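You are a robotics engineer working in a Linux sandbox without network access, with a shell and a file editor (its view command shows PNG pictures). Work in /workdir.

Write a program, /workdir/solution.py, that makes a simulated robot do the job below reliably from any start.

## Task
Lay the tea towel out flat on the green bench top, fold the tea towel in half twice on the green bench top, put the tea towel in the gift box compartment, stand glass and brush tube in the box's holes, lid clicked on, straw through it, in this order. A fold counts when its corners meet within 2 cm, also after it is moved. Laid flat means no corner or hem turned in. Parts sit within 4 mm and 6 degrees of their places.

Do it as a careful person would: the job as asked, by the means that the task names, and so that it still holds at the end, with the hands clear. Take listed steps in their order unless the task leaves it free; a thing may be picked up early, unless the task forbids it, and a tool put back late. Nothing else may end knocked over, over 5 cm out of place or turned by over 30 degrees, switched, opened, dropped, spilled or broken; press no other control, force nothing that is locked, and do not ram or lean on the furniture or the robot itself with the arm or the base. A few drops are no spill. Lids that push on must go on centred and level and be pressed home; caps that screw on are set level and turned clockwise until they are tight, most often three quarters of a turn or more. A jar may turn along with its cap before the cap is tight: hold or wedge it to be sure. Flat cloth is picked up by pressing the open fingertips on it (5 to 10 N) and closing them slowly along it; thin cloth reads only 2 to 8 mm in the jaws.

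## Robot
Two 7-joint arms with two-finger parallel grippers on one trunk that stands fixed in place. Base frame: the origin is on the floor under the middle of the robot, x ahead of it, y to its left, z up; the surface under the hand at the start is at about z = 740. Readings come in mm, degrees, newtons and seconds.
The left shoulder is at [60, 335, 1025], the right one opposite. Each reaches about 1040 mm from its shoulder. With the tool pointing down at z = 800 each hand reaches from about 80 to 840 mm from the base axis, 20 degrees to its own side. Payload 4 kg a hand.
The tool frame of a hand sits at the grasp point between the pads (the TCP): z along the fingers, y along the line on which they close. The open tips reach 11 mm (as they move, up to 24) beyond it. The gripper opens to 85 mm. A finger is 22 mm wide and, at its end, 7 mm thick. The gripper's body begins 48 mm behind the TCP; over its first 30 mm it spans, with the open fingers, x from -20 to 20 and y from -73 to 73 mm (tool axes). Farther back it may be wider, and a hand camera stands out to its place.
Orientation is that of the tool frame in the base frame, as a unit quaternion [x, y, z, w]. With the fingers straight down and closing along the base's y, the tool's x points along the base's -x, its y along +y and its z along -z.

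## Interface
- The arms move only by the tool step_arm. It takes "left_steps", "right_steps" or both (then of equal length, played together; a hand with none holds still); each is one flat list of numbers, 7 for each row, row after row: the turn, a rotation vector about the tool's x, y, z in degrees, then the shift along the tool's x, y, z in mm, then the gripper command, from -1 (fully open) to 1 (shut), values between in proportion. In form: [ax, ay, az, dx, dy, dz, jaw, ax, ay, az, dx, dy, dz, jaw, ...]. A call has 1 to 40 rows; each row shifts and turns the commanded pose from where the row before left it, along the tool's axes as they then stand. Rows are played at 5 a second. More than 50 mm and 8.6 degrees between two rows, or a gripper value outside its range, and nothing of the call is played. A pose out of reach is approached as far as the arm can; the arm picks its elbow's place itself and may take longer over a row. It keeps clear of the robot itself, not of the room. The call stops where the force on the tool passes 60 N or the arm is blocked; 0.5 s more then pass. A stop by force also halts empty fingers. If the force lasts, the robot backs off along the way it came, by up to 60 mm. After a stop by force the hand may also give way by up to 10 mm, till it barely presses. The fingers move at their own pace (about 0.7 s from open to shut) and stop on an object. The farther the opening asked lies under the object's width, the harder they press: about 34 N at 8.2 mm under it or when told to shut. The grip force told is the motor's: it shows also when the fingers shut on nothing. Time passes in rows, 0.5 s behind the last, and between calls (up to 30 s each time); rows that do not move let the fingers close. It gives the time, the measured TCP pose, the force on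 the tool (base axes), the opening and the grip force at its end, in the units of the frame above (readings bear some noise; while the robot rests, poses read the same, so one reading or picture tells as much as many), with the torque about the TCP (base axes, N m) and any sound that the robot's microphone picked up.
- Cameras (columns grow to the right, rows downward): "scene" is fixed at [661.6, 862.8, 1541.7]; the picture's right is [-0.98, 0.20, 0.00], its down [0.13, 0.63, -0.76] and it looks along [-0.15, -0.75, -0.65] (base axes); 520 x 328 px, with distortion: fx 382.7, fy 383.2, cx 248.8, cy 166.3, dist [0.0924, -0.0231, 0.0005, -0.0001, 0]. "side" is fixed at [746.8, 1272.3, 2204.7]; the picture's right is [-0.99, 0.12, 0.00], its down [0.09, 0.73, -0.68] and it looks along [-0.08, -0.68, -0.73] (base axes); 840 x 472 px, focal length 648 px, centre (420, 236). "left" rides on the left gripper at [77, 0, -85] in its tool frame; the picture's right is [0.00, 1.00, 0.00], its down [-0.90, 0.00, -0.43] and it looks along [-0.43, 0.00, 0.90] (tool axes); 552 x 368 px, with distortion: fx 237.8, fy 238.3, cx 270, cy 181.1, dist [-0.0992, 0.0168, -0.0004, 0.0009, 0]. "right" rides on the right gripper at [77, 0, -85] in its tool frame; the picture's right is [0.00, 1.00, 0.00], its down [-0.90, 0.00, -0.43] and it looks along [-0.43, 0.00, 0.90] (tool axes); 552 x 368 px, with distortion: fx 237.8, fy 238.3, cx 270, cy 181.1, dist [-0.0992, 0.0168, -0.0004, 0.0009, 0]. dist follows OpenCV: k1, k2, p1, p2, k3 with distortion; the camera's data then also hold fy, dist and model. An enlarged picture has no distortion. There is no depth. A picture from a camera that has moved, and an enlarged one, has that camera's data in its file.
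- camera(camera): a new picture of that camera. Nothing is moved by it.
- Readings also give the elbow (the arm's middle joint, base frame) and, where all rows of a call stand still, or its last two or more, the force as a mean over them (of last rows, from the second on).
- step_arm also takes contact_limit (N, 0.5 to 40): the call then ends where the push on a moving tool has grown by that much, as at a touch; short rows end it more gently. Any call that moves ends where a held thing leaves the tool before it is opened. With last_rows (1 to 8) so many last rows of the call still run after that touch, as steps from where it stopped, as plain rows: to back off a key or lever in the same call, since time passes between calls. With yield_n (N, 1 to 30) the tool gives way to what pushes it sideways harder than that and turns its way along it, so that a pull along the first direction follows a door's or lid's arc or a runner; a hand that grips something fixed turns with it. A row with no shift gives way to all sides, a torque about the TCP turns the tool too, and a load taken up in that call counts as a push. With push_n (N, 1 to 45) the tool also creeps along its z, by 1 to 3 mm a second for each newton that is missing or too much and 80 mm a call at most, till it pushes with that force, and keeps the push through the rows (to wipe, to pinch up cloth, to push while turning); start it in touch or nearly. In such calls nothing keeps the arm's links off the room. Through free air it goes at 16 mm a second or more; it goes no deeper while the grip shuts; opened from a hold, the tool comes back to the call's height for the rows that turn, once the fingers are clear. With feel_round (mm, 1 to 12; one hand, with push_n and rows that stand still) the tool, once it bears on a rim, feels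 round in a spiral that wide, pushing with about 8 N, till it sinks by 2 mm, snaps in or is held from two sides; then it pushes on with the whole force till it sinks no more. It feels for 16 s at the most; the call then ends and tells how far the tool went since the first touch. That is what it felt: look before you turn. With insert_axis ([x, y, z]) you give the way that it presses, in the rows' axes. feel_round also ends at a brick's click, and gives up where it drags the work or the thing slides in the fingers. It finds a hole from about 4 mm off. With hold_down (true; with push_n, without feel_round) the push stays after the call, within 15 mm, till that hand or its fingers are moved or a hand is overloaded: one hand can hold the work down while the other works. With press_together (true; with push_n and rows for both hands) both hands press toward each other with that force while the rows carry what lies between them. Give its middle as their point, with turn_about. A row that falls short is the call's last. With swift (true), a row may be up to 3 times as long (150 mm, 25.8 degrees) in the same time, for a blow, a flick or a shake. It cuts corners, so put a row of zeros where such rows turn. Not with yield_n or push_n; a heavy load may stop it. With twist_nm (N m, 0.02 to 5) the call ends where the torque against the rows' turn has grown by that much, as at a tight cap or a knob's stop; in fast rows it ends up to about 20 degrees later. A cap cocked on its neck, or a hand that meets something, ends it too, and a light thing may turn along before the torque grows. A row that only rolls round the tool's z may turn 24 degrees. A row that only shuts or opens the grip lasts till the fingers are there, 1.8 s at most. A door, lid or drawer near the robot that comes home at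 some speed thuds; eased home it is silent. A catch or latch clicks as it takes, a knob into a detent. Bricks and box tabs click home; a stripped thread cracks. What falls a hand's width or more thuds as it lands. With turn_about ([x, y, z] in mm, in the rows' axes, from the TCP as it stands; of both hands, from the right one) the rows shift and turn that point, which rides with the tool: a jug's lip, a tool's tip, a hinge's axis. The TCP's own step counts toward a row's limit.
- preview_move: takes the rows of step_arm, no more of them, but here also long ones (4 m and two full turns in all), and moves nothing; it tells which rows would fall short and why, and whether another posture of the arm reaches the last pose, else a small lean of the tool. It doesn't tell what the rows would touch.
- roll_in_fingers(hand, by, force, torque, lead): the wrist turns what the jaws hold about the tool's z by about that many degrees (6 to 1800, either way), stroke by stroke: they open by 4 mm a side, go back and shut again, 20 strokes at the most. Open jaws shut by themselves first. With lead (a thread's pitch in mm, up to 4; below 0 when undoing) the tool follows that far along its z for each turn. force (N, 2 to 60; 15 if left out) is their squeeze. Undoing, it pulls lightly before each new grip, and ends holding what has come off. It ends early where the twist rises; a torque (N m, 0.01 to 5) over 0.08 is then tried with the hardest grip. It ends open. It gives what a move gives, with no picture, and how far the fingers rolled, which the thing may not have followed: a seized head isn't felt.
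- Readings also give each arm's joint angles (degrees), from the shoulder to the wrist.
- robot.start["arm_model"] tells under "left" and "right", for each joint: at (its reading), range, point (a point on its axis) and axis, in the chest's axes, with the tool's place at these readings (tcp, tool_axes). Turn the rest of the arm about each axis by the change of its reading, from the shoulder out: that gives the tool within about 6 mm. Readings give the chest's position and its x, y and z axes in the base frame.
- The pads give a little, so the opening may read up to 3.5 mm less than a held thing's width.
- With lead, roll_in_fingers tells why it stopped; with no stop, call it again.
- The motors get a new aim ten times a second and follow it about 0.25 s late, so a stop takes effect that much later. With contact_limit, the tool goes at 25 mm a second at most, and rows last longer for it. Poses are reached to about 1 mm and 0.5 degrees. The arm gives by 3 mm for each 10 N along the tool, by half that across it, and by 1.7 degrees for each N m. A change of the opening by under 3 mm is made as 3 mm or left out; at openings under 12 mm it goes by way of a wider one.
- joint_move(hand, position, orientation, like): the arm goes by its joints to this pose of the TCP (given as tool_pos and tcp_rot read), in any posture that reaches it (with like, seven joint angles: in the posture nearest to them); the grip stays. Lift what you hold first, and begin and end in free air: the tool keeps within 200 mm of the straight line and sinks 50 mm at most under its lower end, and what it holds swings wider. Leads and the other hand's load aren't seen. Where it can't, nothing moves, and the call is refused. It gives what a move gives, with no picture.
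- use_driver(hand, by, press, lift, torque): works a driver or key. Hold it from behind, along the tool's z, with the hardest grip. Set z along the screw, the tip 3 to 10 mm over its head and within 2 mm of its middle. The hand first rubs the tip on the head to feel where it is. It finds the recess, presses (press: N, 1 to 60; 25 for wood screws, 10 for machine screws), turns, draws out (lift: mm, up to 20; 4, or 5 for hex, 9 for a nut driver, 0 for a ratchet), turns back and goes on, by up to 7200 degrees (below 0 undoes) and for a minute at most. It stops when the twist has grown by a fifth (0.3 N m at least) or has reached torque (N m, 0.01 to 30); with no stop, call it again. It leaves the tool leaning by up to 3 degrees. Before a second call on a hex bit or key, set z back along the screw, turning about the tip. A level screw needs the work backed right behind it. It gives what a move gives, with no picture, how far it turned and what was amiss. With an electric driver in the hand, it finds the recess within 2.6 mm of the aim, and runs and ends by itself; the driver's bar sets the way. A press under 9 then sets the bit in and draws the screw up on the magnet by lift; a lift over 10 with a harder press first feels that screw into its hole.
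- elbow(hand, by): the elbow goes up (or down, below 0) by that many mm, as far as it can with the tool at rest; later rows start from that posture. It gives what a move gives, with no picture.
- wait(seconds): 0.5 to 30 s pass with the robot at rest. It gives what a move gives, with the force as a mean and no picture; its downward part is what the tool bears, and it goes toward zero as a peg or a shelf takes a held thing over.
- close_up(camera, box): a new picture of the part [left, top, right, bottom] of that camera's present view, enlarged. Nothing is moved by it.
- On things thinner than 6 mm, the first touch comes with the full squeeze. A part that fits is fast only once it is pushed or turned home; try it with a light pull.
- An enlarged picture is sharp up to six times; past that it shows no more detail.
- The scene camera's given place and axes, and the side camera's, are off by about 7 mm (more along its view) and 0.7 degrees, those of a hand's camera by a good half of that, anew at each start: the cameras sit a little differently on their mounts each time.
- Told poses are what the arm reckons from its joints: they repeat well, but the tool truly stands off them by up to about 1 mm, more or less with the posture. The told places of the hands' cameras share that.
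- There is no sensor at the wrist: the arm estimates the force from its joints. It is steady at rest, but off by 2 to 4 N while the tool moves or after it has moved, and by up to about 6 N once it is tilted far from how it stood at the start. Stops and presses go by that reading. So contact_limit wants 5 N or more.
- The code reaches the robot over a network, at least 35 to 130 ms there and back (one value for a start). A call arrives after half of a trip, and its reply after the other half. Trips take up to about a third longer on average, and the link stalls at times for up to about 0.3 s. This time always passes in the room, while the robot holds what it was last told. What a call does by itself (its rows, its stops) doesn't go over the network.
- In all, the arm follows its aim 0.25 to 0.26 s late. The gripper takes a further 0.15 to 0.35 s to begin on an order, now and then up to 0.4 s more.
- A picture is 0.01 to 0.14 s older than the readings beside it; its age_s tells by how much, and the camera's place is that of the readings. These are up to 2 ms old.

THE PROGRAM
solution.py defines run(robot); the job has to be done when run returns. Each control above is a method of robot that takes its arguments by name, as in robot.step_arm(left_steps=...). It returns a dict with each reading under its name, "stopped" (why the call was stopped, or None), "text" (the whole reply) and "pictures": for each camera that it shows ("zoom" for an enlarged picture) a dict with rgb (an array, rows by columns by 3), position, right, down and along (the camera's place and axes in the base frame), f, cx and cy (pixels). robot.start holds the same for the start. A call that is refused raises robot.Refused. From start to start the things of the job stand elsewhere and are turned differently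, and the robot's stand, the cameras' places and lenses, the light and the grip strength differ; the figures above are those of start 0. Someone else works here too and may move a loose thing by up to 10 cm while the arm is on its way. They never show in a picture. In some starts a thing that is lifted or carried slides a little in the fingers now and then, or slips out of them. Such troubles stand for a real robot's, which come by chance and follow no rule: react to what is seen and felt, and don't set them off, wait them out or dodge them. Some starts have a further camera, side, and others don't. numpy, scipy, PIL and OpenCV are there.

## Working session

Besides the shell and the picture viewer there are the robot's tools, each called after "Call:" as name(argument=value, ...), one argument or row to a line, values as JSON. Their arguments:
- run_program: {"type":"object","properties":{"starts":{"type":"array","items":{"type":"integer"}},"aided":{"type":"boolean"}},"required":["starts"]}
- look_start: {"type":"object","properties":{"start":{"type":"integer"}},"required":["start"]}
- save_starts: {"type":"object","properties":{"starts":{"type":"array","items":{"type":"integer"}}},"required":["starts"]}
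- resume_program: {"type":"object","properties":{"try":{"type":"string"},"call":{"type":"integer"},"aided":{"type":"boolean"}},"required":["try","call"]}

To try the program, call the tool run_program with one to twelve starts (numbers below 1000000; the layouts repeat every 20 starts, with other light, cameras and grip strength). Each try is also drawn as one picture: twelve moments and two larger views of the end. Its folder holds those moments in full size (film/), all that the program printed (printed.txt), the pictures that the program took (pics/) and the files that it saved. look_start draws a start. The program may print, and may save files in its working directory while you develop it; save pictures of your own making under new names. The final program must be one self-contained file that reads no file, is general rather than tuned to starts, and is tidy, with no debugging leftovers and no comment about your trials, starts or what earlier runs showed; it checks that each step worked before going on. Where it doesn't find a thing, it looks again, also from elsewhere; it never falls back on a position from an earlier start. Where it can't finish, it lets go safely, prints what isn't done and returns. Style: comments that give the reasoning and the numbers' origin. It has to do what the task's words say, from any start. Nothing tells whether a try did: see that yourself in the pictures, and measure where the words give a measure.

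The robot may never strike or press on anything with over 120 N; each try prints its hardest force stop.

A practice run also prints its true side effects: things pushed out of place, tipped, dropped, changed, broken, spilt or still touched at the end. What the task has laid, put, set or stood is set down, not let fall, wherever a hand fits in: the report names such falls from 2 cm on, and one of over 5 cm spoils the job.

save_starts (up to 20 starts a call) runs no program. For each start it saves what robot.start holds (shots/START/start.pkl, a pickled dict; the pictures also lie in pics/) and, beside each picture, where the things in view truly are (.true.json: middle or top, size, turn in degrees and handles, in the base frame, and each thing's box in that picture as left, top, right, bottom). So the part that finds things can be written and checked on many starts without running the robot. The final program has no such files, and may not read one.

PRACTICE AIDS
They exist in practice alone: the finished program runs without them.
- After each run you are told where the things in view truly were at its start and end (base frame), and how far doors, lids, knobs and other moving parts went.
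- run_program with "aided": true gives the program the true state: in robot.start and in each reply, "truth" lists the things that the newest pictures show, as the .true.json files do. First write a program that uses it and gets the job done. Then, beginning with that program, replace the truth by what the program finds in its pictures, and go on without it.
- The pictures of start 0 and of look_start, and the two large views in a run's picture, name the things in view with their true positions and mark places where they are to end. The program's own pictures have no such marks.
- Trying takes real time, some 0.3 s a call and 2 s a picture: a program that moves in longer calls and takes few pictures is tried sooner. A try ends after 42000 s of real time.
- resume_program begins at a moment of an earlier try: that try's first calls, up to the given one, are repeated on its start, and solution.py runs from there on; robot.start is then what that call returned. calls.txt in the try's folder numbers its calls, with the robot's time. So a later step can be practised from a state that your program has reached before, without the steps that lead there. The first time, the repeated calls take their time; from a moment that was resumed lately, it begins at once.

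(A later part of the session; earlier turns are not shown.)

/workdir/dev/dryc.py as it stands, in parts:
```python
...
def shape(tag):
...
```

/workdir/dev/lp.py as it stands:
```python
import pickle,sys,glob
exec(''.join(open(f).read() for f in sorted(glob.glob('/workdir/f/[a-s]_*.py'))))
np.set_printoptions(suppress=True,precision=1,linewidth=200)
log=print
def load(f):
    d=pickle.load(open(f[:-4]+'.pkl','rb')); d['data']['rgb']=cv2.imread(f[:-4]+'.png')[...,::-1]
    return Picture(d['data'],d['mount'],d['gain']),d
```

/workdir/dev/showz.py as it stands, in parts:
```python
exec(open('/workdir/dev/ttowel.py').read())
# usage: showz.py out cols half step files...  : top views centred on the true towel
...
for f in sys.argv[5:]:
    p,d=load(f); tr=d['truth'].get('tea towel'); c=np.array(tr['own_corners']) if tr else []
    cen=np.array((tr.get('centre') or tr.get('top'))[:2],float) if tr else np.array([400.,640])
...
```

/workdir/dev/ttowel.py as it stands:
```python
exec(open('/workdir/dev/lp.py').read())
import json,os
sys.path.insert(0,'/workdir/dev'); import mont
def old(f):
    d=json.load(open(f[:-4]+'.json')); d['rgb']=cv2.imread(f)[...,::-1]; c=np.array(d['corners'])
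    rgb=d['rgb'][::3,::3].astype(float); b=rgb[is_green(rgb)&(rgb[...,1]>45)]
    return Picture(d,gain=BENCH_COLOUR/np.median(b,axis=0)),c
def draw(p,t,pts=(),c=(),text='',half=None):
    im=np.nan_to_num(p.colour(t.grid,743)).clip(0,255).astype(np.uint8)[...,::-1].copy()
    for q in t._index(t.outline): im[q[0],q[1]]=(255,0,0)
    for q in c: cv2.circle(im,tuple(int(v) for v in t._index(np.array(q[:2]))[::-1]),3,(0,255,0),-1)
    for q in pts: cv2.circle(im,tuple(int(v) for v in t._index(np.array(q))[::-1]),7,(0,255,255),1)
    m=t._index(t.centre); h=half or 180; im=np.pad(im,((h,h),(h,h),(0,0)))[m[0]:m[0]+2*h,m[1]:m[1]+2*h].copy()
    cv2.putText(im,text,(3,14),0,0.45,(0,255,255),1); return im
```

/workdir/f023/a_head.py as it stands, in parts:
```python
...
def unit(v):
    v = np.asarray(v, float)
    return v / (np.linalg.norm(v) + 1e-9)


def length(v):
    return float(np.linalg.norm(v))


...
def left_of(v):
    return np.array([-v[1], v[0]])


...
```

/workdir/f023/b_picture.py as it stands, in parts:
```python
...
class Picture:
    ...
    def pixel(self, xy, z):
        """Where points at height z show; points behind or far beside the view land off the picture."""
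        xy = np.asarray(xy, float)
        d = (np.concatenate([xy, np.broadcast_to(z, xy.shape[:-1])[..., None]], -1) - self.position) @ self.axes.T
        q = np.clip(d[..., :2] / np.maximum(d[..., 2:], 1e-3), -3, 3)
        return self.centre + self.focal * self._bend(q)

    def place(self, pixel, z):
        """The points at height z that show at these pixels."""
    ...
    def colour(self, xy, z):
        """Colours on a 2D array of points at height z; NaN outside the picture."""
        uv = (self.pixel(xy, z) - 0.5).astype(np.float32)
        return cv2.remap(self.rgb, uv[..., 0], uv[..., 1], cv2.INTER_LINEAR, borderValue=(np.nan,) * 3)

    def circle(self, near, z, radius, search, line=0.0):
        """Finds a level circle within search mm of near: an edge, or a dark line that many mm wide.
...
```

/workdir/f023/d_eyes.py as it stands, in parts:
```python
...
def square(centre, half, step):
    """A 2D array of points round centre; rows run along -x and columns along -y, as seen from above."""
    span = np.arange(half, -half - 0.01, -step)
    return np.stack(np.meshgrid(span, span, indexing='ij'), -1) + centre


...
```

```bash
cd /workdir; cat dev/showz.py; cat > dev/showc.py <<'E'
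exec(open('/workdir/dev/ttowel.py').read())
# usage: showc.py out cols half  file:cornerrule ... (rule: fl fr nl nr)
ims=[]; half=float(sys.argv[3])
for a in sys.argv[4:]:
    f,rule=a.split(':'); p,d=load(f); c=np.array(d['truth']['tea towel']['own_corners'])
    w=np.array([1 if rule[0]=='f' else -1, 1 if rule[1]=='l' else -1]); k=c[np.argmax(c[:,:2]@w)]
    g=square(k[:2]-w*half*0.4,half,half/150); im=np.nan_to_num(p.colour(g,743)).clip(0,255).astype(np.uint8)[...,::-1].copy()
    ix=lambda q:tuple(int(v) for v in np.round((g[0,0]-np.array(q[:2]))/(half/150))[::-1])
    cv2.circle(im,ix(p.place(p.pixel(k[:2],k[2]),743)),4,(0,255,0),1)
    cv2.putText(im,f.split('start')[1][:-4]+' z%d'%(k[2]-740),(3,14),0,0.45,(0,255,255),1); ims.append(im)
n=int(sys.argv[2]); ims+=[np.zeros_like(ims[0])]*(-len(ims)%n)
cv2.imwrite(sys.argv[1],np.vstack([np.hstack(ims[i:i+n]) for i in range(0,len(ims),n)]))
E
r=runs/027_start; python3 dev/showc.py v/c.png 6 70 ${r}3/s16_state.png:fl ${r}3/s17_state.png:fl ${r}3/s18_state.png:fl ${r}3/s19_state.png:fl ${r}4/s42_state.png:fl ${r}4/s43_state.png:fl ${r}12/s42_state.png:fl ${r}12/s43_state.png:fl ${r}14/s16_state.png:fl ${r}14/s17_state.png:fl ${r}1/s14_state.png:fl ${r}1/s15_state.png:fl ${r}0/s14_state.png:fr ${r}0/s15_state.png:fr ${r}0/s48_state.png:fr ${r}3/s16_state.png:fr ${r}3/s17_state.png:fr ${r}12/s14_state.png:fr ${r}7/s16_state.png:fr ${r}7/s17_state.png:fl ${r}9/s16_state.png:nr ${r}2/s21_state.png:nr ${r}16/s24_state.png:nr ${r}11/s17_state.png:nr
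```

```text
exec(open('/workdir/dev/ttowel.py').read())
# usage: showz.py out cols half step files...  : top views centred on the true towel
ims=[]; half=float(sys.argv[3]); st=float(sys.argv[4])
for f in sys.argv[5:]:
    p,d=load(f); tr=d['truth'].get('tea towel'); c=np.array(tr['own_corners']) if tr else []
    cen=np.array((tr.get('centre') or tr.get('top'))[:2],float) if tr else np.array([400.,640])
    if os.environ.get('CORNER'): cen=c[np.argsort(-c[:,0])[:int(os.environ['CORNER'])],:2].mean(0)
    g=square(cen,half,st); im=np.nan_to_num(p.colour(g,float(os.environ.get('Z',746)))).clip(0,255).astype(np.uint8)[...,::-1].copy()
    ix=lambda q:tuple(int(v) for v in np.round((g[0,0]-np.array(q[:2]))/st)[::-1])
    for i,q in enumerate(c):
        u=ix(p.place(p.pixel(q[:2],q[2]),float(os.environ.get('Z',746)))); cv2.circle(im,u,3,[(0,255,0),(255,0,0),(0,255,255),(255,0,255)][i],1)
    cv2.putText(im,f.split('start')[1][:-4],(3,14),0,0.45,(0,255,255),1); ims.append(im)
n=int(sys.argv[2]); ims+=[np.zeros_like(ims[0])]*(-len(ims)%n)
cv2.imwrite(sys.argv[1],np.vstack([np.hstack(ims[i:i+n]) for i in range(0,len(ims),n)]))
```

View /workdir/v/c.png

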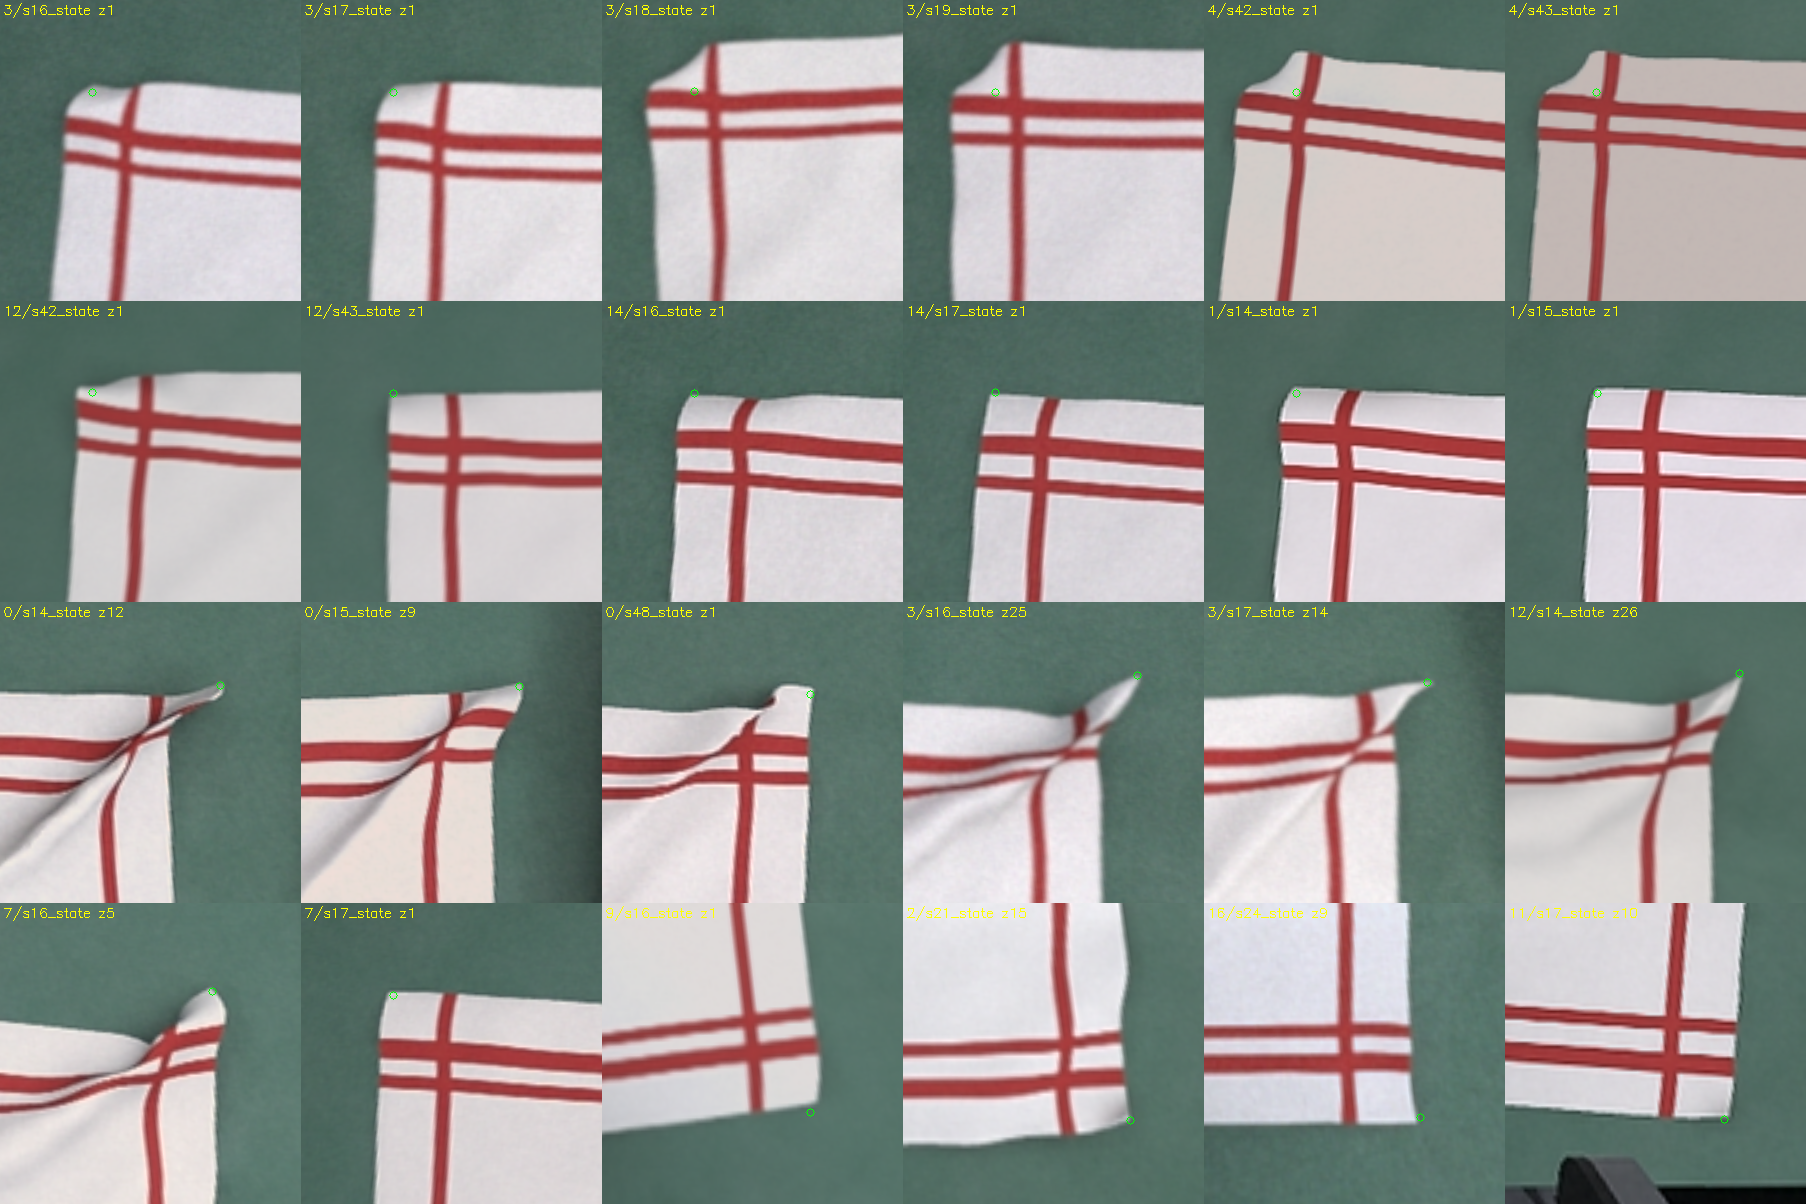

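```bash
cd /workdir; for s in 0 1 2 3 4 7 9 11 12 14 16; do echo "== $s"; grep "^FOLD2\|^CLAMPED\|^HANG\|^LAID\|^BOX\|carry way" runs/027_start$s/log.txt | cut -c1-150; done; ls runs/027_start*/*boxcorner.png
```

```text
== 0
FOLD2 219 151 patch 573 ['max', 8, 'xy', 8, [[4, 0, 3], [1, 0, 1], [-1, -1, 6], [-4, 0, 4]]]
CLAMPED w 4.8 ['max', 7, 'xy', 7, [[-2, 3, 23], [1, 1, 20], [0, -2, 24], [2, -3, 21]]]
  carry way -37.8 side -1 yaw 52.2 end [469.3, -13.6]
HANG w 4.1 ['max', 13, 'xy', 13, [[-4, -4, 271], [-3, -5, 271], [3, 6, 269], [3, 3, 268]]]
LAID w 4.4 ['max', 13, 'xy', 13, [[-4, -4, 46], [-2, -4, 46], [3, 6, 44], [3, 2, 43]]]
BOX ['max', 15, 'xy', 14, [[-4, -5, 9], [-1, -7, 11], [1, 7, 5], [5, 4, 7]]]
== 1
FOLD2 216 152 patch 618 ['max', 15, 'xy', 9, [[4, -2, 2], [2, -2, 1], [-2, 2, 15], [-4, 2, 7]]]
CLAMPED w 5.8 ['max', 10, 'xy', 9, [[-2, 4, 23], [1, 4, 20], [0, -5, 24], [2, -4, 22]]]
  carry way -56.5 side 1 yaw 213.5 end [567.1, 46.8]
HANG w 4.3 ['max', 11, 'xy', 11, [[4, 4, 275], [4, 4, 273], [-4, -4, 275], [-2, -4, 271]]]
LAID w 4.3 ['max', 12, 'xy', 11, [[4, 4, 50], [4, 4, 47], [-4, -4, 50], [-3, -4, 46]]]
BOX ['max', 21, 'xy', 13, [[3, 5, 7], [1, 7, 5], [-2, -6, 21], [-1, -5, 11]]]
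FOLD2 218 158 patch 0 ['max', 31, 'xy', 21, [[-3, 1, 6], [-12, 2, 23], [9, -1, 1], [7, -1, 3]]]
CLAMPED w 5.8 ['max', 19, 'xy', 18, [[4, -2, 22], [2, -11, 24], [-2, 7, 22], [-2, 7, 25]]]
  carry way -56.5 side 1 yaw 213.5 end [567.2, 46.9]
HANG w 4.3 ['max', 21, 'xy', 21, [[-1, -4, 269], [-9, -8, 271], [5, 6, 275], [5, 6, 276]]]
LAID w 4.7 ['max', 21, 'xy', 21, [[-2, -4, 46], [-10, -8, 49], [6, 7, 50], [6, 6, 52]]]
BOX ['max', 35, 'xy', 27, [[-2, -5, 12], [-4, -16, 27], [2, 11, 5], [4, 9, 9]]]
== 2
FOLD2 217 150 patch 625 ['max', 17, 'xy', 16, [[-1, 1, 17], [-6, -8, 4], [5, 3, 2], [2, 4, 1]]]
CLAMPED w 4.8 ['max', 9, 'xy', 7, [[-2, -2, 25], [4, 1, 19], [-2, 1, 23], [0, 0, 21]]]
  carry way -13.2 side 1 yaw 256.8 end [563.7, 110.7]
HANG w 4.4 ['max', 8, 'xy', 4, [[0, -2, 273], [3, 0, 266], [-1, 1, 272], [-1, 0, 270]]]
LAID w 4.4 ['max', 8, 'xy', 5, [[0, -2, 48], [4, 0, 41], [-2, 1, 47], [-2, 0, 45]]]
BOX ['max', 10, 'xy', 9, [[2, -2, 13], [5, -1, 11], [-4, 2, 11], [-4, 0, 8]]]
== 3
== 4
FOLD2 217 151 patch 636 ['max', 16, 'xy', 12, [[5, 0, 9], [3, 4, 3], [-1, -1, 18], [-6, -4, 14]]]
CLAMPED w 4.8 ['max', 9, 'xy', 8, [[-2, 3, 23], [-2, 1, 21], [0, -2, 24], [4, -1, 20]]]
  carry way -13.9 side -1 yaw 76.1 end [575.4, 28.7]
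HANG w 4.4 ['max', 12, 'xy', 11, [[-2, -4, 274], [-2, -4, 275], [0, 6, 270], [4, 2, 267]]]
LAID w 4.4 ['max', 13, 'xy', 12, [[-3, -5, 50], [-1, -4, 50], [0, 7, 47], [3, 3, 43]]]
BOX ['max', 12, 'xy', 12, [[-3, -4, 7], [1, -4, 9], [-3, 7, 5], [4, 2, 7]]]
== 7
FOLD2 217 151 patch 627 ['max', 9, 'xy', 9, [[-2, 0, 5], [-4, 0, 4], [5, 0, 2], [1, 0, 1]]]
CLAMPED w 4.8 ['max', 8, 'xy', 8, [[0, -2, 25], [2, -3, 22], [-2, 3, 24], [0, 1, 21]]]
  carry way -25.4 side -1 yaw 64.6 end [516.0, -22.5]
HANG w 4.3 ['max', 14, 'xy', 13, [[2, 6, 271], [3, 4, 269], [-4, -6, 275], [-2, -4, 275]]]
LAID w 4.3 ['max', 13, 'xy', 13, [[2, 6, 48], [4, 4, 46], [-4, -6, 51], [-2, -4, 51]]]
BOX ['max', 14, 'xy', 12, [[-2, 7, 6], [4, 4, 10], [-2, -5, 11], [1, -5, 12]]]
== 9
FOLD2 219 152 patch 560 ['max', 14, 'xy', 13, [[5, -4, 2], [1, -1, 1], [-2, 1, 5], [-5, 5, 5]]]
CLAMPED w 5.7 ['max', 14, 'xy', 14, [[-2, 7, 23], [1, 2, 20], [0, -3, 24], [1, -7, 22]]]
  carry way -31.3 side -1 yaw 58.7 end [482.6, 131.3]
HANG w 4.5 ['max', 21, 'xy', 21, [[-6, -10, 276], [-2, -6, 274], [2, 7, 274], [5, 8, 273]]]
LAID w 4.5 ['max', 21, 'xy', 21, [[-6, -9, 50], [-2, -6, 49], [2, 6, 48], [6, 8, 47]]]
BOX ['max', 23, 'xy', 20, [[-6, -10, 16], [3, -6, 17], [-2, 10, 5], [4, 6, 7]]]
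FOLD2 218 167 patch 0 ['max', 24, 'xy', 21, [[6, -8, 1], [6, -8, 3], [-6, 7, 7], [-6, 10, 13]]]
CLAMPED w 4.8 ['max', 22, 'xy', 19, [[0, 9, 10], [0, 10, 12], [2, -9, 20], [0, -9, 23]]]
  carry way -31.4 side -1 yaw 58.6 end [483.7, 131.3]
HANG w 3.6 ['max', 29, 'xy', 29, [[10, -5, 264], [-4, -16, 270], [-5, 7, 274], [-2, 13, 274]]]
LAID w 3.6 ['max', 27, 'xy', 27, [[12, -6, 47], [-11, -12, 45], [-2, 6, 49], [2, 12, 48]]]
BOX ['max', 41, 'xy', 34, [[22, -3, 25], [-3, -16, 33], [-11, 7, 6], [-7, 13, 5]]]
== 11
FOLD2 217 153 patch 686 ['max', 10, 'xy', 10, [[-2, 0, 8], [-4, 2, 3], [6, 0, 2], [0, -2, 1]]]
CLAMPED w 5.2 ['max', 12, 'xy', 11, [[0, -3, 24], [2, -4, 21], [-4, 5, 23], [2, 3, 19]]]
  carry way -9.5 side -1 yaw 80.5 end [512.3, 104.0]
HANG w 4.3 ['max', 13, 'xy', 13, [[0, 6, 273], [2, 5, 272], [-2, -4, 278], [0, -7, 274]]]
LAID w 4.3 ['max', 14, 'xy', 14, [[0, 6, 46], [2, 5, 44], [-2, -4, 50], [1, -8, 47]]]
BOX ['max', 16, 'xy', 15, [[-4, 6, 7], [4, 5, 11], [-4, -5, 11], [4, -7, 12]]]
== 12
FOLD2 220 153 patch 708 ['max', 17, 'xy', 16, [[8, 1, 3], [2, 3, 1], [-4, -2, 14], [-8, -1, 6]]]
CLAMPED w 4.8 ['max', 16, 'xy', 14, [[-6, 4, 23], [-1, 0, 19], [2, -1, 20], [6, -4, 16]]]
  carry way -15.3 side -1 yaw 74.7 end [491.3, -10.3]
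HANG w 3.9 ['max', 15, 'xy', 10, [[-3, -3, 272], [-2, -4, 271], [0, 4, 265], [4, 4, 261]]]
LAID w 4.5 ['max', 16, 'xy', 12, [[-3, -3, 47], [-2, -5, 46], [1, 4, 40], [5, 5, 36]]]
BOX ['max', 15, 'xy', 15, [[-6, -4, 8], [2, -4, 16], [-2, 4, 5], [6, 4, 7]]]
FOLD2 220 153 patch 735 ['max', 13, 'xy', 13, [[-6, 1, 12], [-5, 1, 6], [7, -1, 9], [3, 0, 6]]]
CLAMPED w 4.8 ['max', 13, 'xy', 13, [[3, -4, 21], [3, -5, 19], [-5, 5, 22], [-2, 4, 20]]]
  carry way -15.3 side -1 yaw 74.7 end [491.1, -10.1]
HANG w 4.5 ['max', 19, 'xy', 16, [[3, 8, 263], [2, 2, 264], [-4, -6, 273], [-2, -6, 272]]]
LAID w 4.5 ['max', 18, 'xy', 17, [[4, 9, 40], [2, 3, 40], [-4, -6, 47], [-2, -6, 47]]]
BOX ['max', 16, 'xy', 15, [[1, 8, 5], [3, 3, 7], [-5, -3, 7], [0, -7, 9]]]
== 14
FOLD2 217 151 patch 627 ['max', 9, 'xy', 9, [[5, 0, 3], [2, 1, 1], [-3, 0, 8], [-4, 0, 5]]]
CLAMPED w 4.7 ['max', 9, 'xy', 9, [[-3, 4, 24], [-1, 2, 22], [2, -4, 23], [3, -3, 22]]]
  carry way -10.0 side -1 yaw 80.0 end [483.5, 66.0]
HANG w 4.3 ['max', 16, 'xy', 14, [[-2, -6, 272], [-1, -5, 272], [1, 8, 266], [1, 4, 266]]]
LAID w 4.3 ['max', 15, 'xy', 15, [[-2, -6, 47], [-1, -5, 48], [2, 8, 42], [2, 4, 42]]]
BOX ['max', 15, 'xy', 14, [[-4, -6, 8], [0, -6, 11], [0, 8, 5], [4, 4, 7]]]
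FOLD2 219 152 patch 636 ['max', 12, 'xy', 11, [[-1, 3, 11], [-6, 1, 8], [5, -1, 9], [3, -2, 1]]]
CLAMPED w 4.7 ['max', 13, 'xy', 12, [[-2, -4, 24], [4, -5, 19], [-3, 5, 22], [1, 4, 19]]]
  carry way -10.0 side -1 yaw 80.0 end [483.4, 66.1]
HANG w 3.9 ['max', 15, 'xy', 15, [[0, 8, 276], [2, 4, 271], [-2, -5, 278], [0, -7, 274]]]
LAID w 3.9 ['max', 14, 'xy', 14, [[-1, 8, 48], [3, 4, 44], [-2, -5, 50], [1, -6, 47]]]
BOX ['max', 26, 'xy', 21, [[-4, 10, 5], [2, 4, 8], [-4, -6, 11], [6, -8, 19]]]
== 16
FOLD2 219 152 patch 720 ['max', 9, 'xy', 7, [[1, -4, 5], [-4, -1, 6], [2, 3, 1], [2, 3, 3]]]
CLAMPED w 4.4 ['max', 7, 'xy', 6, [[0, 2, 25], [4, -2, 24], [-2, 0, 24], [-2, 0, 26]]]
  carry way -37.9 side -1 yaw 52.1 end [493.4, 184.9]
HANG w 4.0 ['max', 13, 'xy', 12, [[-2, -2, 274], [5, 7, 271], [-1, -3, 277], [-2, -2, 278]]]
LAID w 4.0 ['max', 13, 'xy', 11, [[-2, -2, 48], [6, 6, 45], [-2, -2, 52], [-3, -1, 52]]]
BOX ['max', 13, 'xy', 10, [[0, -1, 9], [5, 4, 8], [-2, -3, 17], [-3, -1, 11]]]
runs/027_start0/s35_boxcorner.png
runs/027_start1/s33_boxcorner.png
runs/027_start1/s75_boxcorner.png
runs/027_start11/s35_boxcorner.png
runs/027_start12/s33_boxcorner.png
runs/027_start12/s61_boxcorner.png
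runs/027_start14/s35_boxcorner.png
runs/027_start14/s68_boxcorner.png
runs/027_start16/s42_boxcorner.png
runs/027_start2/s39_boxcorner.png
runs/027_start4/s34_boxcorner.png
runs/027_start7/s35_boxcorner.png
runs/027_start9/s39_boxcorner.png
runs/027_start9/s69_boxcorner.png
```

```bash
cd /workdir; cat > dev/showb.py <<'E'
exec(open('/workdir/dev/ttowel.py').read())
# usage: showb.py out cols half files : zoom on corner stack with all four true corners
ims=[]; half=float(sys.argv[3])
for f in sys.argv[4:]:
    p,d=load(f); t=d['truth'].get('tea towel')
    if not t: continue
    c=np.array(t['own_corners']); m=c[:,:2].mean(0); cen=np.array((t.get('centre') or t.get('top'))[:2]); w=unit(m-cen); z=c[:,2].min()+4
    st=half/150; g=square(0,half,st); g=m-w*half*0.4+g[...,:1]*w+g[...,1:]*left_of(w)
    im=np.nan_to_num(p.colour(g,z)).clip(0,255).astype(np.uint8)[...,::-1].copy()
    for i,k in enumerate(c):
        q=p.place(p.pixel(k[:2],k[2]),z); r=np.unravel_index(np.linalg.norm(g-q,axis=-1).argmin(),g.shape[:2])
        cv2.circle(im,(int(r[1]),int(r[0])),4,[(0,255,0),(255,0,0),(0,160,255),(255,0,255)][i],1)
    cv2.putText(im,f.split('start')[1][:-4]+' %d xy %d'%(max(length(a-b) for a in c for b in c),max(length((a-b)[:2]) for a in c for b in c)),(3,14),0,0.45,(0,0,255),1)
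    cv2.putText(im,'z '+str((c[:,2]-740).astype(int).tolist()),(3,290),0,0.45,(0,0,255),1); ims.append(im)
n=int(sys.argv[2]); ims+=[np.zeros_like(ims[0])]*(-len(ims)%n)
cv2.imwrite(sys.argv[1],np.vstack([np.hstack(ims[i:i+n]) for i in range(0,len(ims),n)]))
E
python3 dev/showb.py v/b.png 5 55 runs/027_start*/*boxcorner.png
```

```text
(no output)
```

View /workdir/v/b.png

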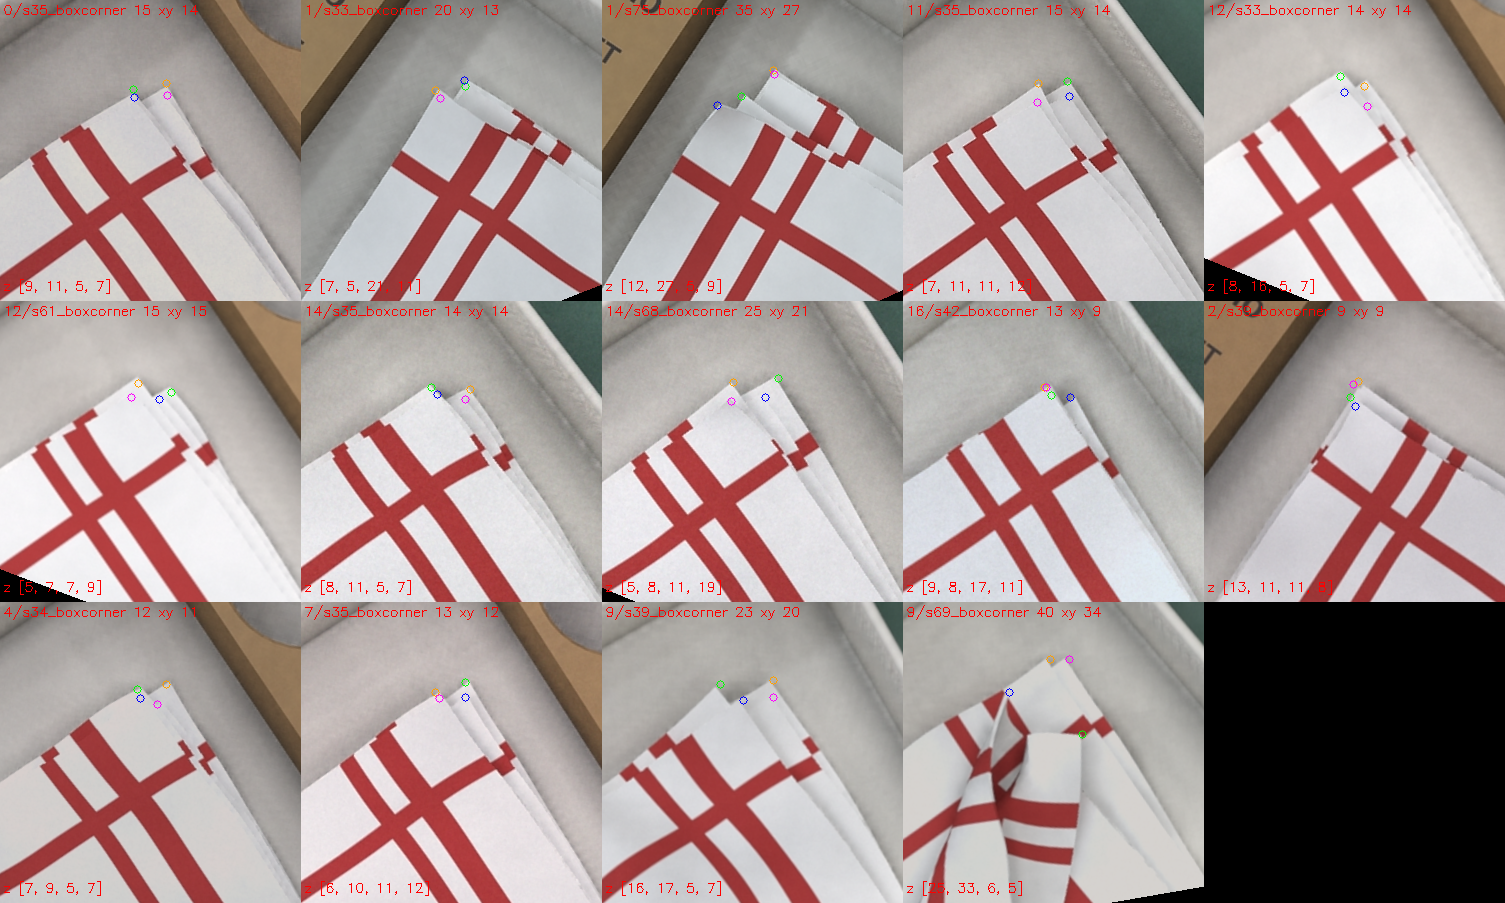

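```bash
cd /workdir; for s in 0 1 2 4 7 9 11 12 14 16; do grep -A1 "^BOX" runs/027_start$s/log.txt | grep -v "^--" | paste - - | sed -E 's/\[\[[-0-9, ]*\], \[[-0-9, ]*\], \[[-0-9, ]*\], \[[-0-9, ]*\]\]\]//' | cut -c1-200; done; grep -B12 -A8 "other arm" runs/027_start2/log.txt | cut -c1-330
```

```text
BOX ['max', 15, 'xy', 14, 	     in frame [[0, -6], [3, -6], [-4, 6], [1, 6]] corner [-95.0, 77.0] centre [6.0, 8.0] top 765.0 [225.0, 132.0]
BOX ['max', 21, 'xy', 13, 	     in frame [[-2, 5], [-5, 4], [4, -5], [4, -4]] corner [-97.0, -76.0] centre [1.0, -3.0] top 766.0 [225.0, 129.0]
BOX ['max', 35, 'xy', 27, 	     in frame [[3, -4], [11, -12], [-9, 7], [-6, 8]] corner [-93.0, -82.0] centre [8.0, -14.0] top 781.0 [213.0, 129.0]
BOX ['max', 10, 'xy', 9, 	     in frame [[3, -1], [5, 0], [-4, 1], [-4, -1]] corner [-94.0, -81.0] centre [5.0, -8.0] top 765.0 [218.0, 130.0]
BOX ['max', 12, 'xy', 12, 	     in frame [[-2, -5], [2, -4], [-4, 6], [4, 3]] corner [-94.0, 81.0] centre [8.0, 12.0] top 767.0 [221.0, 130.0]
BOX ['max', 14, 'xy', 12, 	     in frame [[-5, 5], [2, 5], [0, -6], [3, -4]] corner [-94.0, 78.0] centre [9.0, 12.0] top 768.0 [224.0, 137.0]
BOX ['max', 23, 'xy', 20, 	     in frame [[1, -12], [6, -3], [-6, 7], [0, 8]] corner [-101.0, 67.0] centre [7.0, 10.0] top 770.0 [210.0, 137.0]
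BOX ['max', 41, 'xy', 34, 	     in frame [[20, 9], [6, -16], [-13, 0], [-13, 7]] corner [-87.0, 69.0] centre [5.0, -5.0] top 781.0 [215.0, 143.0]
BOX ['max', 16, 'xy', 15, 	     in frame [[-4, 6], [3, 6], [-3, -5], [5, -6]] corner [-90.0, 84.0] centre [7.0, 13.0] top 766.0 [224.0, 136.0]
BOX ['max', 15, 'xy', 15, 	     in frame [[-5, -5], [3, -4], [-3, 4], [5, 5]] corner [-89.0, 72.0] centre [13.0, 5.0] top 768.0 [221.0, 129.0]
BOX ['max', 16, 'xy', 15, 	     in frame [[-1, 8], [2, 4], [-4, -4], [2, -7]] corner [-88.0, 75.0] centre [13.0, 6.0] top 770.0 [223.0, 130.0]
BOX ['max', 15, 'xy', 14, 	     in frame [[-2, -7], [1, -5], [-2, 7], [3, 5]] corner [-93.0, 81.0] centre [4.0, 9.0] top 763.0 [226.0, 132.0]
BOX ['max', 26, 'xy', 21, 	     in frame [[-6, 10], [2, 5], [-2, -7], [7, -7]] corner [-98.0, 70.0] centre [6.0, 7.0] top 767.0 [217.0, 140.0]
BOX ['max', 13, 'xy', 10, 	     in frame [[0, -1], [1, 6], [0, -3], [-2, -2]] corner [-96.0, 81.0] centre [4.0, 7.0] top 766.0 [226.0, 129.0]
  PINCH right OK [368.6, 526.5] yaw -133 W 58 lean [30.3, 32.4] F 5.8 w 4.4
LOOK 53 diag t 580.6 real 5683 ['whole', 0.57, [427.0, 569.0], 91, 480, 244]
     true [[481, 438, 741], [332, 313, 751], [547, 650, 741], [310, 792, 767]] open 0.57 top 779.0 sides [194, 399, 277, 393] diag 222 479
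THIRD [548.0, 653.1] 390 [-1.0, -3.1]
  PINCH left OK [516.0, 642.7] yaw 235 W 52 lean [-1.8, 1.0] F 4.3 w 2.8
LOOK 54 state t 605.8 real 5994 ['whole', 0.48, [447.0, 555.0], 90, 431, 278]
     true [[472, 548, 742], [580, 360, 741], [581, 759, 744], [309, 748, 746]] open 0.47 top 776.0 sides [216, 399, 272, 258] diag 237 473
STATE 0.5 patches [0, 0, 459, 216] sides [5, 478, 277, 426] skew 60 []
  PINCH left OK [329.2, 741.2] yaw 330 W 58 lean [0.0, 0.0] F 4.8 w 2.0
LOOK 55 tail t 627.5 real 6224 ['', 0.36, [494.0, 554.0], 52, 240, 236]
     true [[542, 429, 743], [354, 555, 741], [712, 677, 741], [722, 811, 788]] open 0.54 top 790.0 sides [226, 378, 142, 424] diag 300 450
LONG 473 [332.9, 526.7]
  TEXT right hand out of reach, approached as far as the arm can: row 6 (row 6: the arm would meet the other arm; short by 30.0 mm and 7.0 degrees)
  SHORT [('right', array([355.2, 464.8, 876.5]), array([ 346.,  533.,  812., -154.,   54.,   26.,   58.]), [85.0, 63.4, 11.8, 53.1, 44.1, 33.9, -77.7])]
FAILED the arm does not reach its aim ['lay_flat', 'open_up', 'take', 'pinch', 'hover', 'move']
  TEXT right hand out of reach, approached as far as the arm can: row 2 (row 2: the arm would meet the other arm; short by 32.0 mm and 0.0 degrees)
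  SHORT [('right', array([354.9, 463.9, 917.6]), array([ 400., -430., 1080., -150.,    0.,    0.,   85.]), [84.2, 60.3, 9.8, 51.9, 42.8, 37.2, -73.4])]
LOST Traceback (most recent call last):
  File "solution.py", line 1470, in run
    work.put_in_box(work.fold_again(work.fold_once(work.lay_flat())))
                                                   ~~~~~~~~~~~~~^^
  File "solution.py", line 1049, in lay_flat
    if not self.open_up(towel, enough):
           ~~~~~~~~~~~~^^^^^^^^^^^^^^^
```

```bash
cd /workdir; cat dev/dryc.py dev/fake.py; cat dev/kin.py | head -70
```

```text
"""dry run of the cloth steps: scripted towel shapes, IK reach check"""
import os,sys; os.makedirs('/tmp/dry',exist_ok=True); os.chdir('/tmp/dry')
exec(open('/workdir/dev/lp.py').read())
sys.path.insert(0,'/workdir/dev'); import fake
L=int(sys.argv[1]); R=fake.Fake(L); T=R.T; XE=T['green bench top']['top'][0]-405
if len(sys.argv)>2: log=lambda *a:None
K=np.array(T['gift box compartment']['top'][:2]); ax=unit(K-T['gift box']['centre'][:2]); ins=K-145*ax
box=Box(ins,ins,ax,ins,K,corners_of(ins+109*ax,ax,300,290)); tc=np.array(T['narrow parts tray']['centre'][:2]); tray=Tray(tc,-Y,corners_of(tc,-Y,280,95))
survey=lambda a,e,h='left':(a.move(**{'right':PARKED,h:view_aim(LOOKOUTS[0],1280,165 if h=='left' else -195)}),(box,tray))[1]
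cnt={}
def shape(tag):
    n=cnt[tag]=cnt.get(tag,0)+1; y=work.y0+217 if tag!='edge' else 0
    if tag=='edge': return (900,900),0,10,10
    if tag=='state': return ((XE+180,450),30,250,120) if n==1 else ((XE+200,y),92,435,290)
    if tag=='tail':
        t=arms.tip('left')[:2]; return t-240*toward(55),55,480,70
    if tag=='diag': return (XE+140,y),90,400,150
    if tag=='fold1': return (XE+150,y),91,435,141
    if tag=='end': return ([XE+290,XE+237,XE+194,XE+155,XE+96][n-1],640),2 if n<4 else -33,435 if n<4 else 217,141
    if tag in('far','f2over','hang'): return (XE+80,640),1,300,141
    if tag=='fold2': return (XE+122,640),1,217,141
    return K,heading(left_of(ax)),217,141
def close_up(camera,box):
    p,Rr=R.p[camera]; c,s=toward(25.5); A=Rr.apply([[0,1,0],[-c,0,-s],[-s,0,c]]); k=552/(box[2]-box[0])
    d=dict(position=p+Rr.apply(CAMERA),right=A[0],down=A[1],along=A[2],f=238*k,cx=(270-box[0])*k,cy=(181-box[1])*k)
    H=int((box[3]-box[1])*k); P=Picture(d).place(np.stack(np.meshgrid(np.arange(552)+.5,np.arange(H)+.5),-1),742)
    m,a,l,w=shape(CFG.get('tag')); u,v=np.abs((P-m)@toward(a)),np.abs((P-m)@toward(a+90))
    im=np.where((P[...,0]>XE)[...,None],BENCH_COLOUR,[50,52,55]); on=(u<l/2)&(v<w/2); im[on]=200
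    im[on&((abs(l/2-u-30)<3)|(abs(w/2-v-23)<4))]=[150,55,55]; d['rgb']=im.astype(np.uint8)
    return dict(pictures={'zoom':d})
R.close_up=close_up; R.camera=lambda camera:close_up(camera,[0,0,552,368]); R.st['stopped']=None; R.st['text']=''
CFG.update(loops=9,tilt=int(os.environ.get('TILT',35)),low=1.5)
arms=Arms(R); eyes=Eyes(arms); survey(arms,eyes); work=TowelWork(arms,eyes,box,tray)
c=work.lay_flat(); work.smooth(c); work.lay_again(c[1],c[2],-1); work.lay_again(c[0],c[3],1)
work.put_in_box(work.fold_again(work.fold_once(c))); print('-- out'); work.lay_down(); work.take_out_of_box()
for h in HANDS:
    print('-- slip',h); take(arms,lambda m:{'right':hem_pinch(c[0],Y,-X,-90,0),'left':hem_pinch(c[3],-Y,-X,270,0)}); Line(arms).go([[XE-30,work.y0+217,217,90,380,0]],38); R.st[('left' if h=='right' else 'right')+'_gripper_width']=0; arms.state=dict(R.st); work.lay_down()
print('done',R.st['time_s'])
"""dry run: checks rows and reach with the kinematic model; truth is static"""
import sys, pickle, json, numpy as np
sys.path.insert(0,'/workdir/dev'); sys.path.insert(0,'/workdir')
from kin import *
class Fake:
    class Refused(Exception): pass
    def __init__(s,i,things=None):
        s.start=pickle.load(open(f'/workdir/shots/{i}/start.pkl','rb')); T={}
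        for c in s.start['pictures']:
            for t in json.load(open(f'/workdir/shots/{i}/pics/000_{c}.true.json'))['things']: T[t['name']]=t
        s.start['truth']=list(T.values()); s.T=T; s.st=dict(s.start)
        s.p={h:(np.array(s.st[h+'_tool_pos']),Rot.from_quat(s.st[h+'_tcp_rot'])) for h in('left','right')}
    def step_arm(s,**k):
        for h in s.p:
            if h+'_steps' in k:
                R_=np.reshape(k[h+'_steps'],(-1,7)); assert len(R_)<=40; p,R=s.p[h]; q=np.array(s.st[h+'_joint angles'])
                for i,r in enumerate(R_):
                    assert np.linalg.norm(r[:3])<=8.6 and np.linalg.norm(r[3:6])<=50,r
                    p=p+R.apply(r[3:6]); R=R*Rot.from_rotvec(r[:3],degrees=True)
                    if i%4==3 or i==len(R_)-1:
                        q,e=ik(h,p,R,q)
                        if e>2: print('unreachable',h,p.round(),e.round(),q.round())
                s.st[h+'_gripper_width']=max(3,(1-R_[-1][6])*42.5)
                s.p[h]=p,R; s.st[h+'_tool_pos']=p.round(1).tolist(); s.st[h+'_tcp_rot']=R.as_quat().tolist(); s.st[h+'_joint angles']=q.tolist()
        s.st['time_s']+=len(R_)*.2+.6
        return dict(s.st)
    def joint_move(s,hand,position,orientation,like):
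        R=Rot.from_quat(orientation); q,e=ik(hand,np.array(position,float),R,np.array(S['arm_model'][hand]['at']))
        s.p[hand]=np.array(position,float),R; s.st[hand+'_tool_pos']=list(position); s.st[hand+'_tcp_rot']=list(orientation); s.st[hand+'_joint angles']=q.tolist(); print('JOINT MOVE',hand,q.round())
        return dict(s.st)
    def camera(s,**k):
        s.T['tea towel']['own_corners']=s.seq.pop(0) if s.seq else s.T['tea towel']['own_corners']
        return dict(s.st)
    def close_up(s,**k): return dict(s.st)
import numpy as np, pickle
from scipy.spatial.transform import Rotation as Rot
from scipy.optimize import least_squares
S=pickle.load(open('/workdir/shots/0/start.pkl','rb'))
CH=np.array(S['chest position'])
def fk(h,q,pts=False):
    m=S['arm_model'][h]; R=np.eye(3); t=np.zeros(3); P=[]
    for a,p,ax,qi in zip(m['at'],m['point'],m['axis'],q):
        p=np.array(p); ax=np.array(ax)/np.linalg.norm(ax)
        P.append(R@p+t+CH)
        r=Rot.from_rotvec(ax*np.radians(qi-a)).as_matrix()
        t=t+R@(p-r@p); R=R@r
    out=R@np.array(m['tcp'])+t+CH, Rot.from_matrix(R@np.array(m['tool_axes']).T)
    return (*out,np.array(P)) if pts else out
def ik(h,p,R,q0):
    rg=np.array(S['arm_model'][h]['range'])
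    q0=np.clip(q0,rg[:,0]+.1,rg[:,1]-.1)
    def f(q):
        a,B,P=fk(h,q,True)
        return np.r_[a-p,3*(B.inv()*R).as_rotvec(degrees=True),0.03*(q-q0),0.001*(1500-P[3][2])]
    s=least_squares(f,q0,bounds=(rg[:,0],rg[:,1]),max_nfev=40)
    return s.x,np.linalg.norm(s.fun[:6])
if __name__=='__main__':
    for h,q,p in [('left',[-120.4,31.2,-139.6,92.1,48.3,35.0,154.1],[521.7,421.8,1447.3]),('right',[-45.9,89.2,-84.9,102.1,-44.6,45.0,128.4],[519.7,-100.5,1149.9])]:
        print(fk(h,q)[0],p)
    def orient(yaw,az=0,lean=0):
        a=np.radians(az)
        return Rot.from_rotvec(np.radians(lean)*np.array([np.sin(a),-np.cos(a),0]))*Rot.from_euler('z',yaw,degrees=True)*Rot.from_quat([0,1,0,0])
    def run(h,W):
        q=np.array(S['arm_model'][h]['at']); prev=np.r_[S[h+'_tool_pos'],0,0,0]
        for w in W:
            w=np.array(w,float)
            for k in np.linspace(0,1,9)[1:]:
                u=prev+(w-prev)*k; u[4]=w[4] if w[5] else prev[4]
                q,e=ik(h,u[:3],orient(*u[3:]),q)
            prev=w; print(h,w,'err %.1f'%e,q.round(),fk(h,q,True)[2][3].round())
    run('left',[[450,450,1000,180,0,25],[500,520,764,220,0,0],[400,330,1300,270,0,30],[430,800,790,270,0,0],[650,800,1020,270,0,0],[300,800,770,270,0,0],[550,680,764,270,0,0],[660,730,1060,270,0,0],[290,730,764,270,0,0],[290,600,764,270,0,0],[400,300,764,270,0,0]])
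    run('right',[[400,100,1000,-90,90,20],[400,330,764,-90,90,25],[650,330,1020,-90,90,50],[300,330,770,-90,90,20],[660,325,1060,-90,90,50],[580,325,764,-90,90,35],[430,325,900,-90,90,35],[290,325,764,-90,90,35]])
```

```bash
cd /workdir; ls runs | sed 's/_start.*//' | uniq -c | tr '\n' ' '; echo; grep -l "slipped" runs/02*/log.txt; grep -h "in hand\|  straw" runs/02[0134]*/log.txt | awk '{print}' | cut -c1-130 | sort | uniq | shuf -n 25 --random-source=/bin/ls; grep -h "^set\|^pick" runs/02[0134]*/log.txt | grep -c . ; grep -h "^LID\|^DONE\|LOST\|FAILED" runs/02[0134]*/log.txt | cut -c1-60 | sed 's/[0-9.]* real.*//' | sort | uniq -c; grep -n "2[0-9] \* along" f022/*.py f023/*.py
```

```text
      1 002       2 003      12 004       1 005      12 006      12 007       1 008      12 009      12 010      12 011       1 012       1 013       1 014       1 015       1 016       1 017       1 018       8 019       3 020       4 021      12 022      12 023       6 024       1 025       1 026      12 027 
runs/022_start200/log.txt
  straw [(array([0.4, 0.3, 0.1]), 0)]
  straw [(array([-0.8,  1.4,  0.3]), 0)]
  in hand [0.5, 0.2, 1.1] w 56.0 [([0.8, 0.6, -0.1], 0)]
  in hand [3.2, 0.2, -1.2] w 20.0 [(array([ 0.6,  0.1, -0.4]), 1)]
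  in hand [-0.3, 1.1, -0.4] w 55.7 [(array([-0.3,  0.4, -2.7]), 1)]
  in hand [-0.4, 2.9, -6.5] w 20.3 [([0.7, 0.6, -0.3], 0)]
  in hand [0.4, 2.5, -5.6] w 20.3 [([1.0, 1.5, 0.1], 0)]
  in hand [-1.2, 0.7, -2.0] w 20.4 [([-1.3, 2.3, -1.6], 0)]
  in hand [-0.9, -1.3, 0.5] w 20.4 [([-0.9, 0.8, -1.1], 0)]
  straw [(array([0.1, 1.4, 0.3]), 0)]
  in hand [6.6, 0.5, -10.9] w 7.9 [(array([ 0.5,  0.1, -0.2]), 0)]
  in hand [-0.6, 2.2, -5.5] w 20.4 [([1.1, -0.4, 0.4], 0)]
  in hand [0.4, -0.5, 0.0] w 20.5 [([0.3, -0.4, -0.2], 0)]
  in hand [0.4, 0.5, -0.5] w 54.8 [([0.9, 1.5, -0.7], 0)]
  in hand [-1.0, -1.2, 0.3] w 56.1 [([-0.7, 0.9, 0.5], 1)]
  in hand [-1.2, -0.6, 0.1] w 54.8 [([-0.9, 0.8, 1.2], 0)]
  in hand [-1.2, -0.8, 0.5] w 54.8 [([-1.6, 0.7, 1.1], 0)]
  in hand [-0.5, 2.8, -6.9] w 20.4 [([1.2, -0.3, 0.0], 0)]
  in hand [-1.3, 0.2, 0.0] w 20.5 [([0.4, 1.6, -0.3], 0)]
  in hand [-1.4, 1.4, -1.9] w 55.7 [(array([-1.4,  1.4, -3.5]), 1)]
  straw [(array([-1. ,  0.4,  0.6]), 0)]
  in hand [-1.6, -1.2, -0.4] w 56.1 [([-1.3, 0.7, -1.0], 0)]
  in hand [-1.6, 1.5, 1.1] w 54.8 [([0.0, 2.7, 0.5], 0)]
  in hand [0.0, 0.0, -0.3] w 54.8 [([0.3, 1.2, -0.0], 0)]
  in hand [0.5, 0.6, 1.6] w 56.2 [([0.4, -0.1, -0.9], 0)]
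64
      5 DONE 
     15 FAILED the arm does not reach its aim ['File "solution.py", 
      1 FAILED the towel could not be slid to the bench's edge ['Fil
      8 FAILED the towel does not lie flat ['File "solution.py", lin
      2 LID True
     14 LOST Traceback (most recent call last):
f022/g_cloth.py:60:    start = corner + 24 * along + (opening / 2 - 6) * inward
f022/g_steps.py:180:        spots = {'right': (right + 22 * along, across - 90), 'left': (left - 22 * along, across + 270)}
f023/g_cloth.py:64:    start = corner + 24 * along + (opening / 2 - 6) * inward
f023/g_steps.py:190:        spots = {'right': (right + 22 * along, across - 90), 'left': (left - 22 * along, across + 270)}
```

```bash
cd /workdir; ls runs/027_start0 | grep -v "^s[0-9]"; ls runs/023_start2| grep -v "^s[0-9]"; cat runs/023_start2/printed.txt | head; for d in runs/021_start* runs/023_start*; do echo $d $(grep -c . $d/log.txt) $(grep -h "^pick" $d/log.txt | wc -l) $(grep -h "^set" $d/log.txt | wc -l) $(grep -h "felt" $d/log.txt | wc -l) $(grep -h "^LID" $d/log.txt) $(grep -h "left the tool" $d/log.txt | wc -l); done
```

```text
calls.txt
film
film.png
log.txt
pics
printed.txt
solution.py
calls.txt
film
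film.png
log.txt
pics
printed.txt
solution.py
runs/021_start111 70 4 4 0 0
runs/021_start119 20 1 1 0 0
runs/021_start122 44 4 4 1 1
runs/021_start133 54 4 4 1 1
runs/023_start0 272 0 0 0 0
runs/023_start1 108 4 4 0 LID True 0
runs/023_start10 216 0 0 0 0
runs/023_start11 165 0 0 0 0
runs/023_start13 135 0 0 0 0
runs/023_start15 188 0 0 0 3
runs/023_start2 294 0 0 0 0
runs/023_start3 246 0 0 0 1
runs/023_start4 386 0 0 0 1
runs/023_start6 292 0 0 0 0
runs/023_start8 103 4 4 0 LID True 0
runs/023_start9 116 0 0 0 0
```

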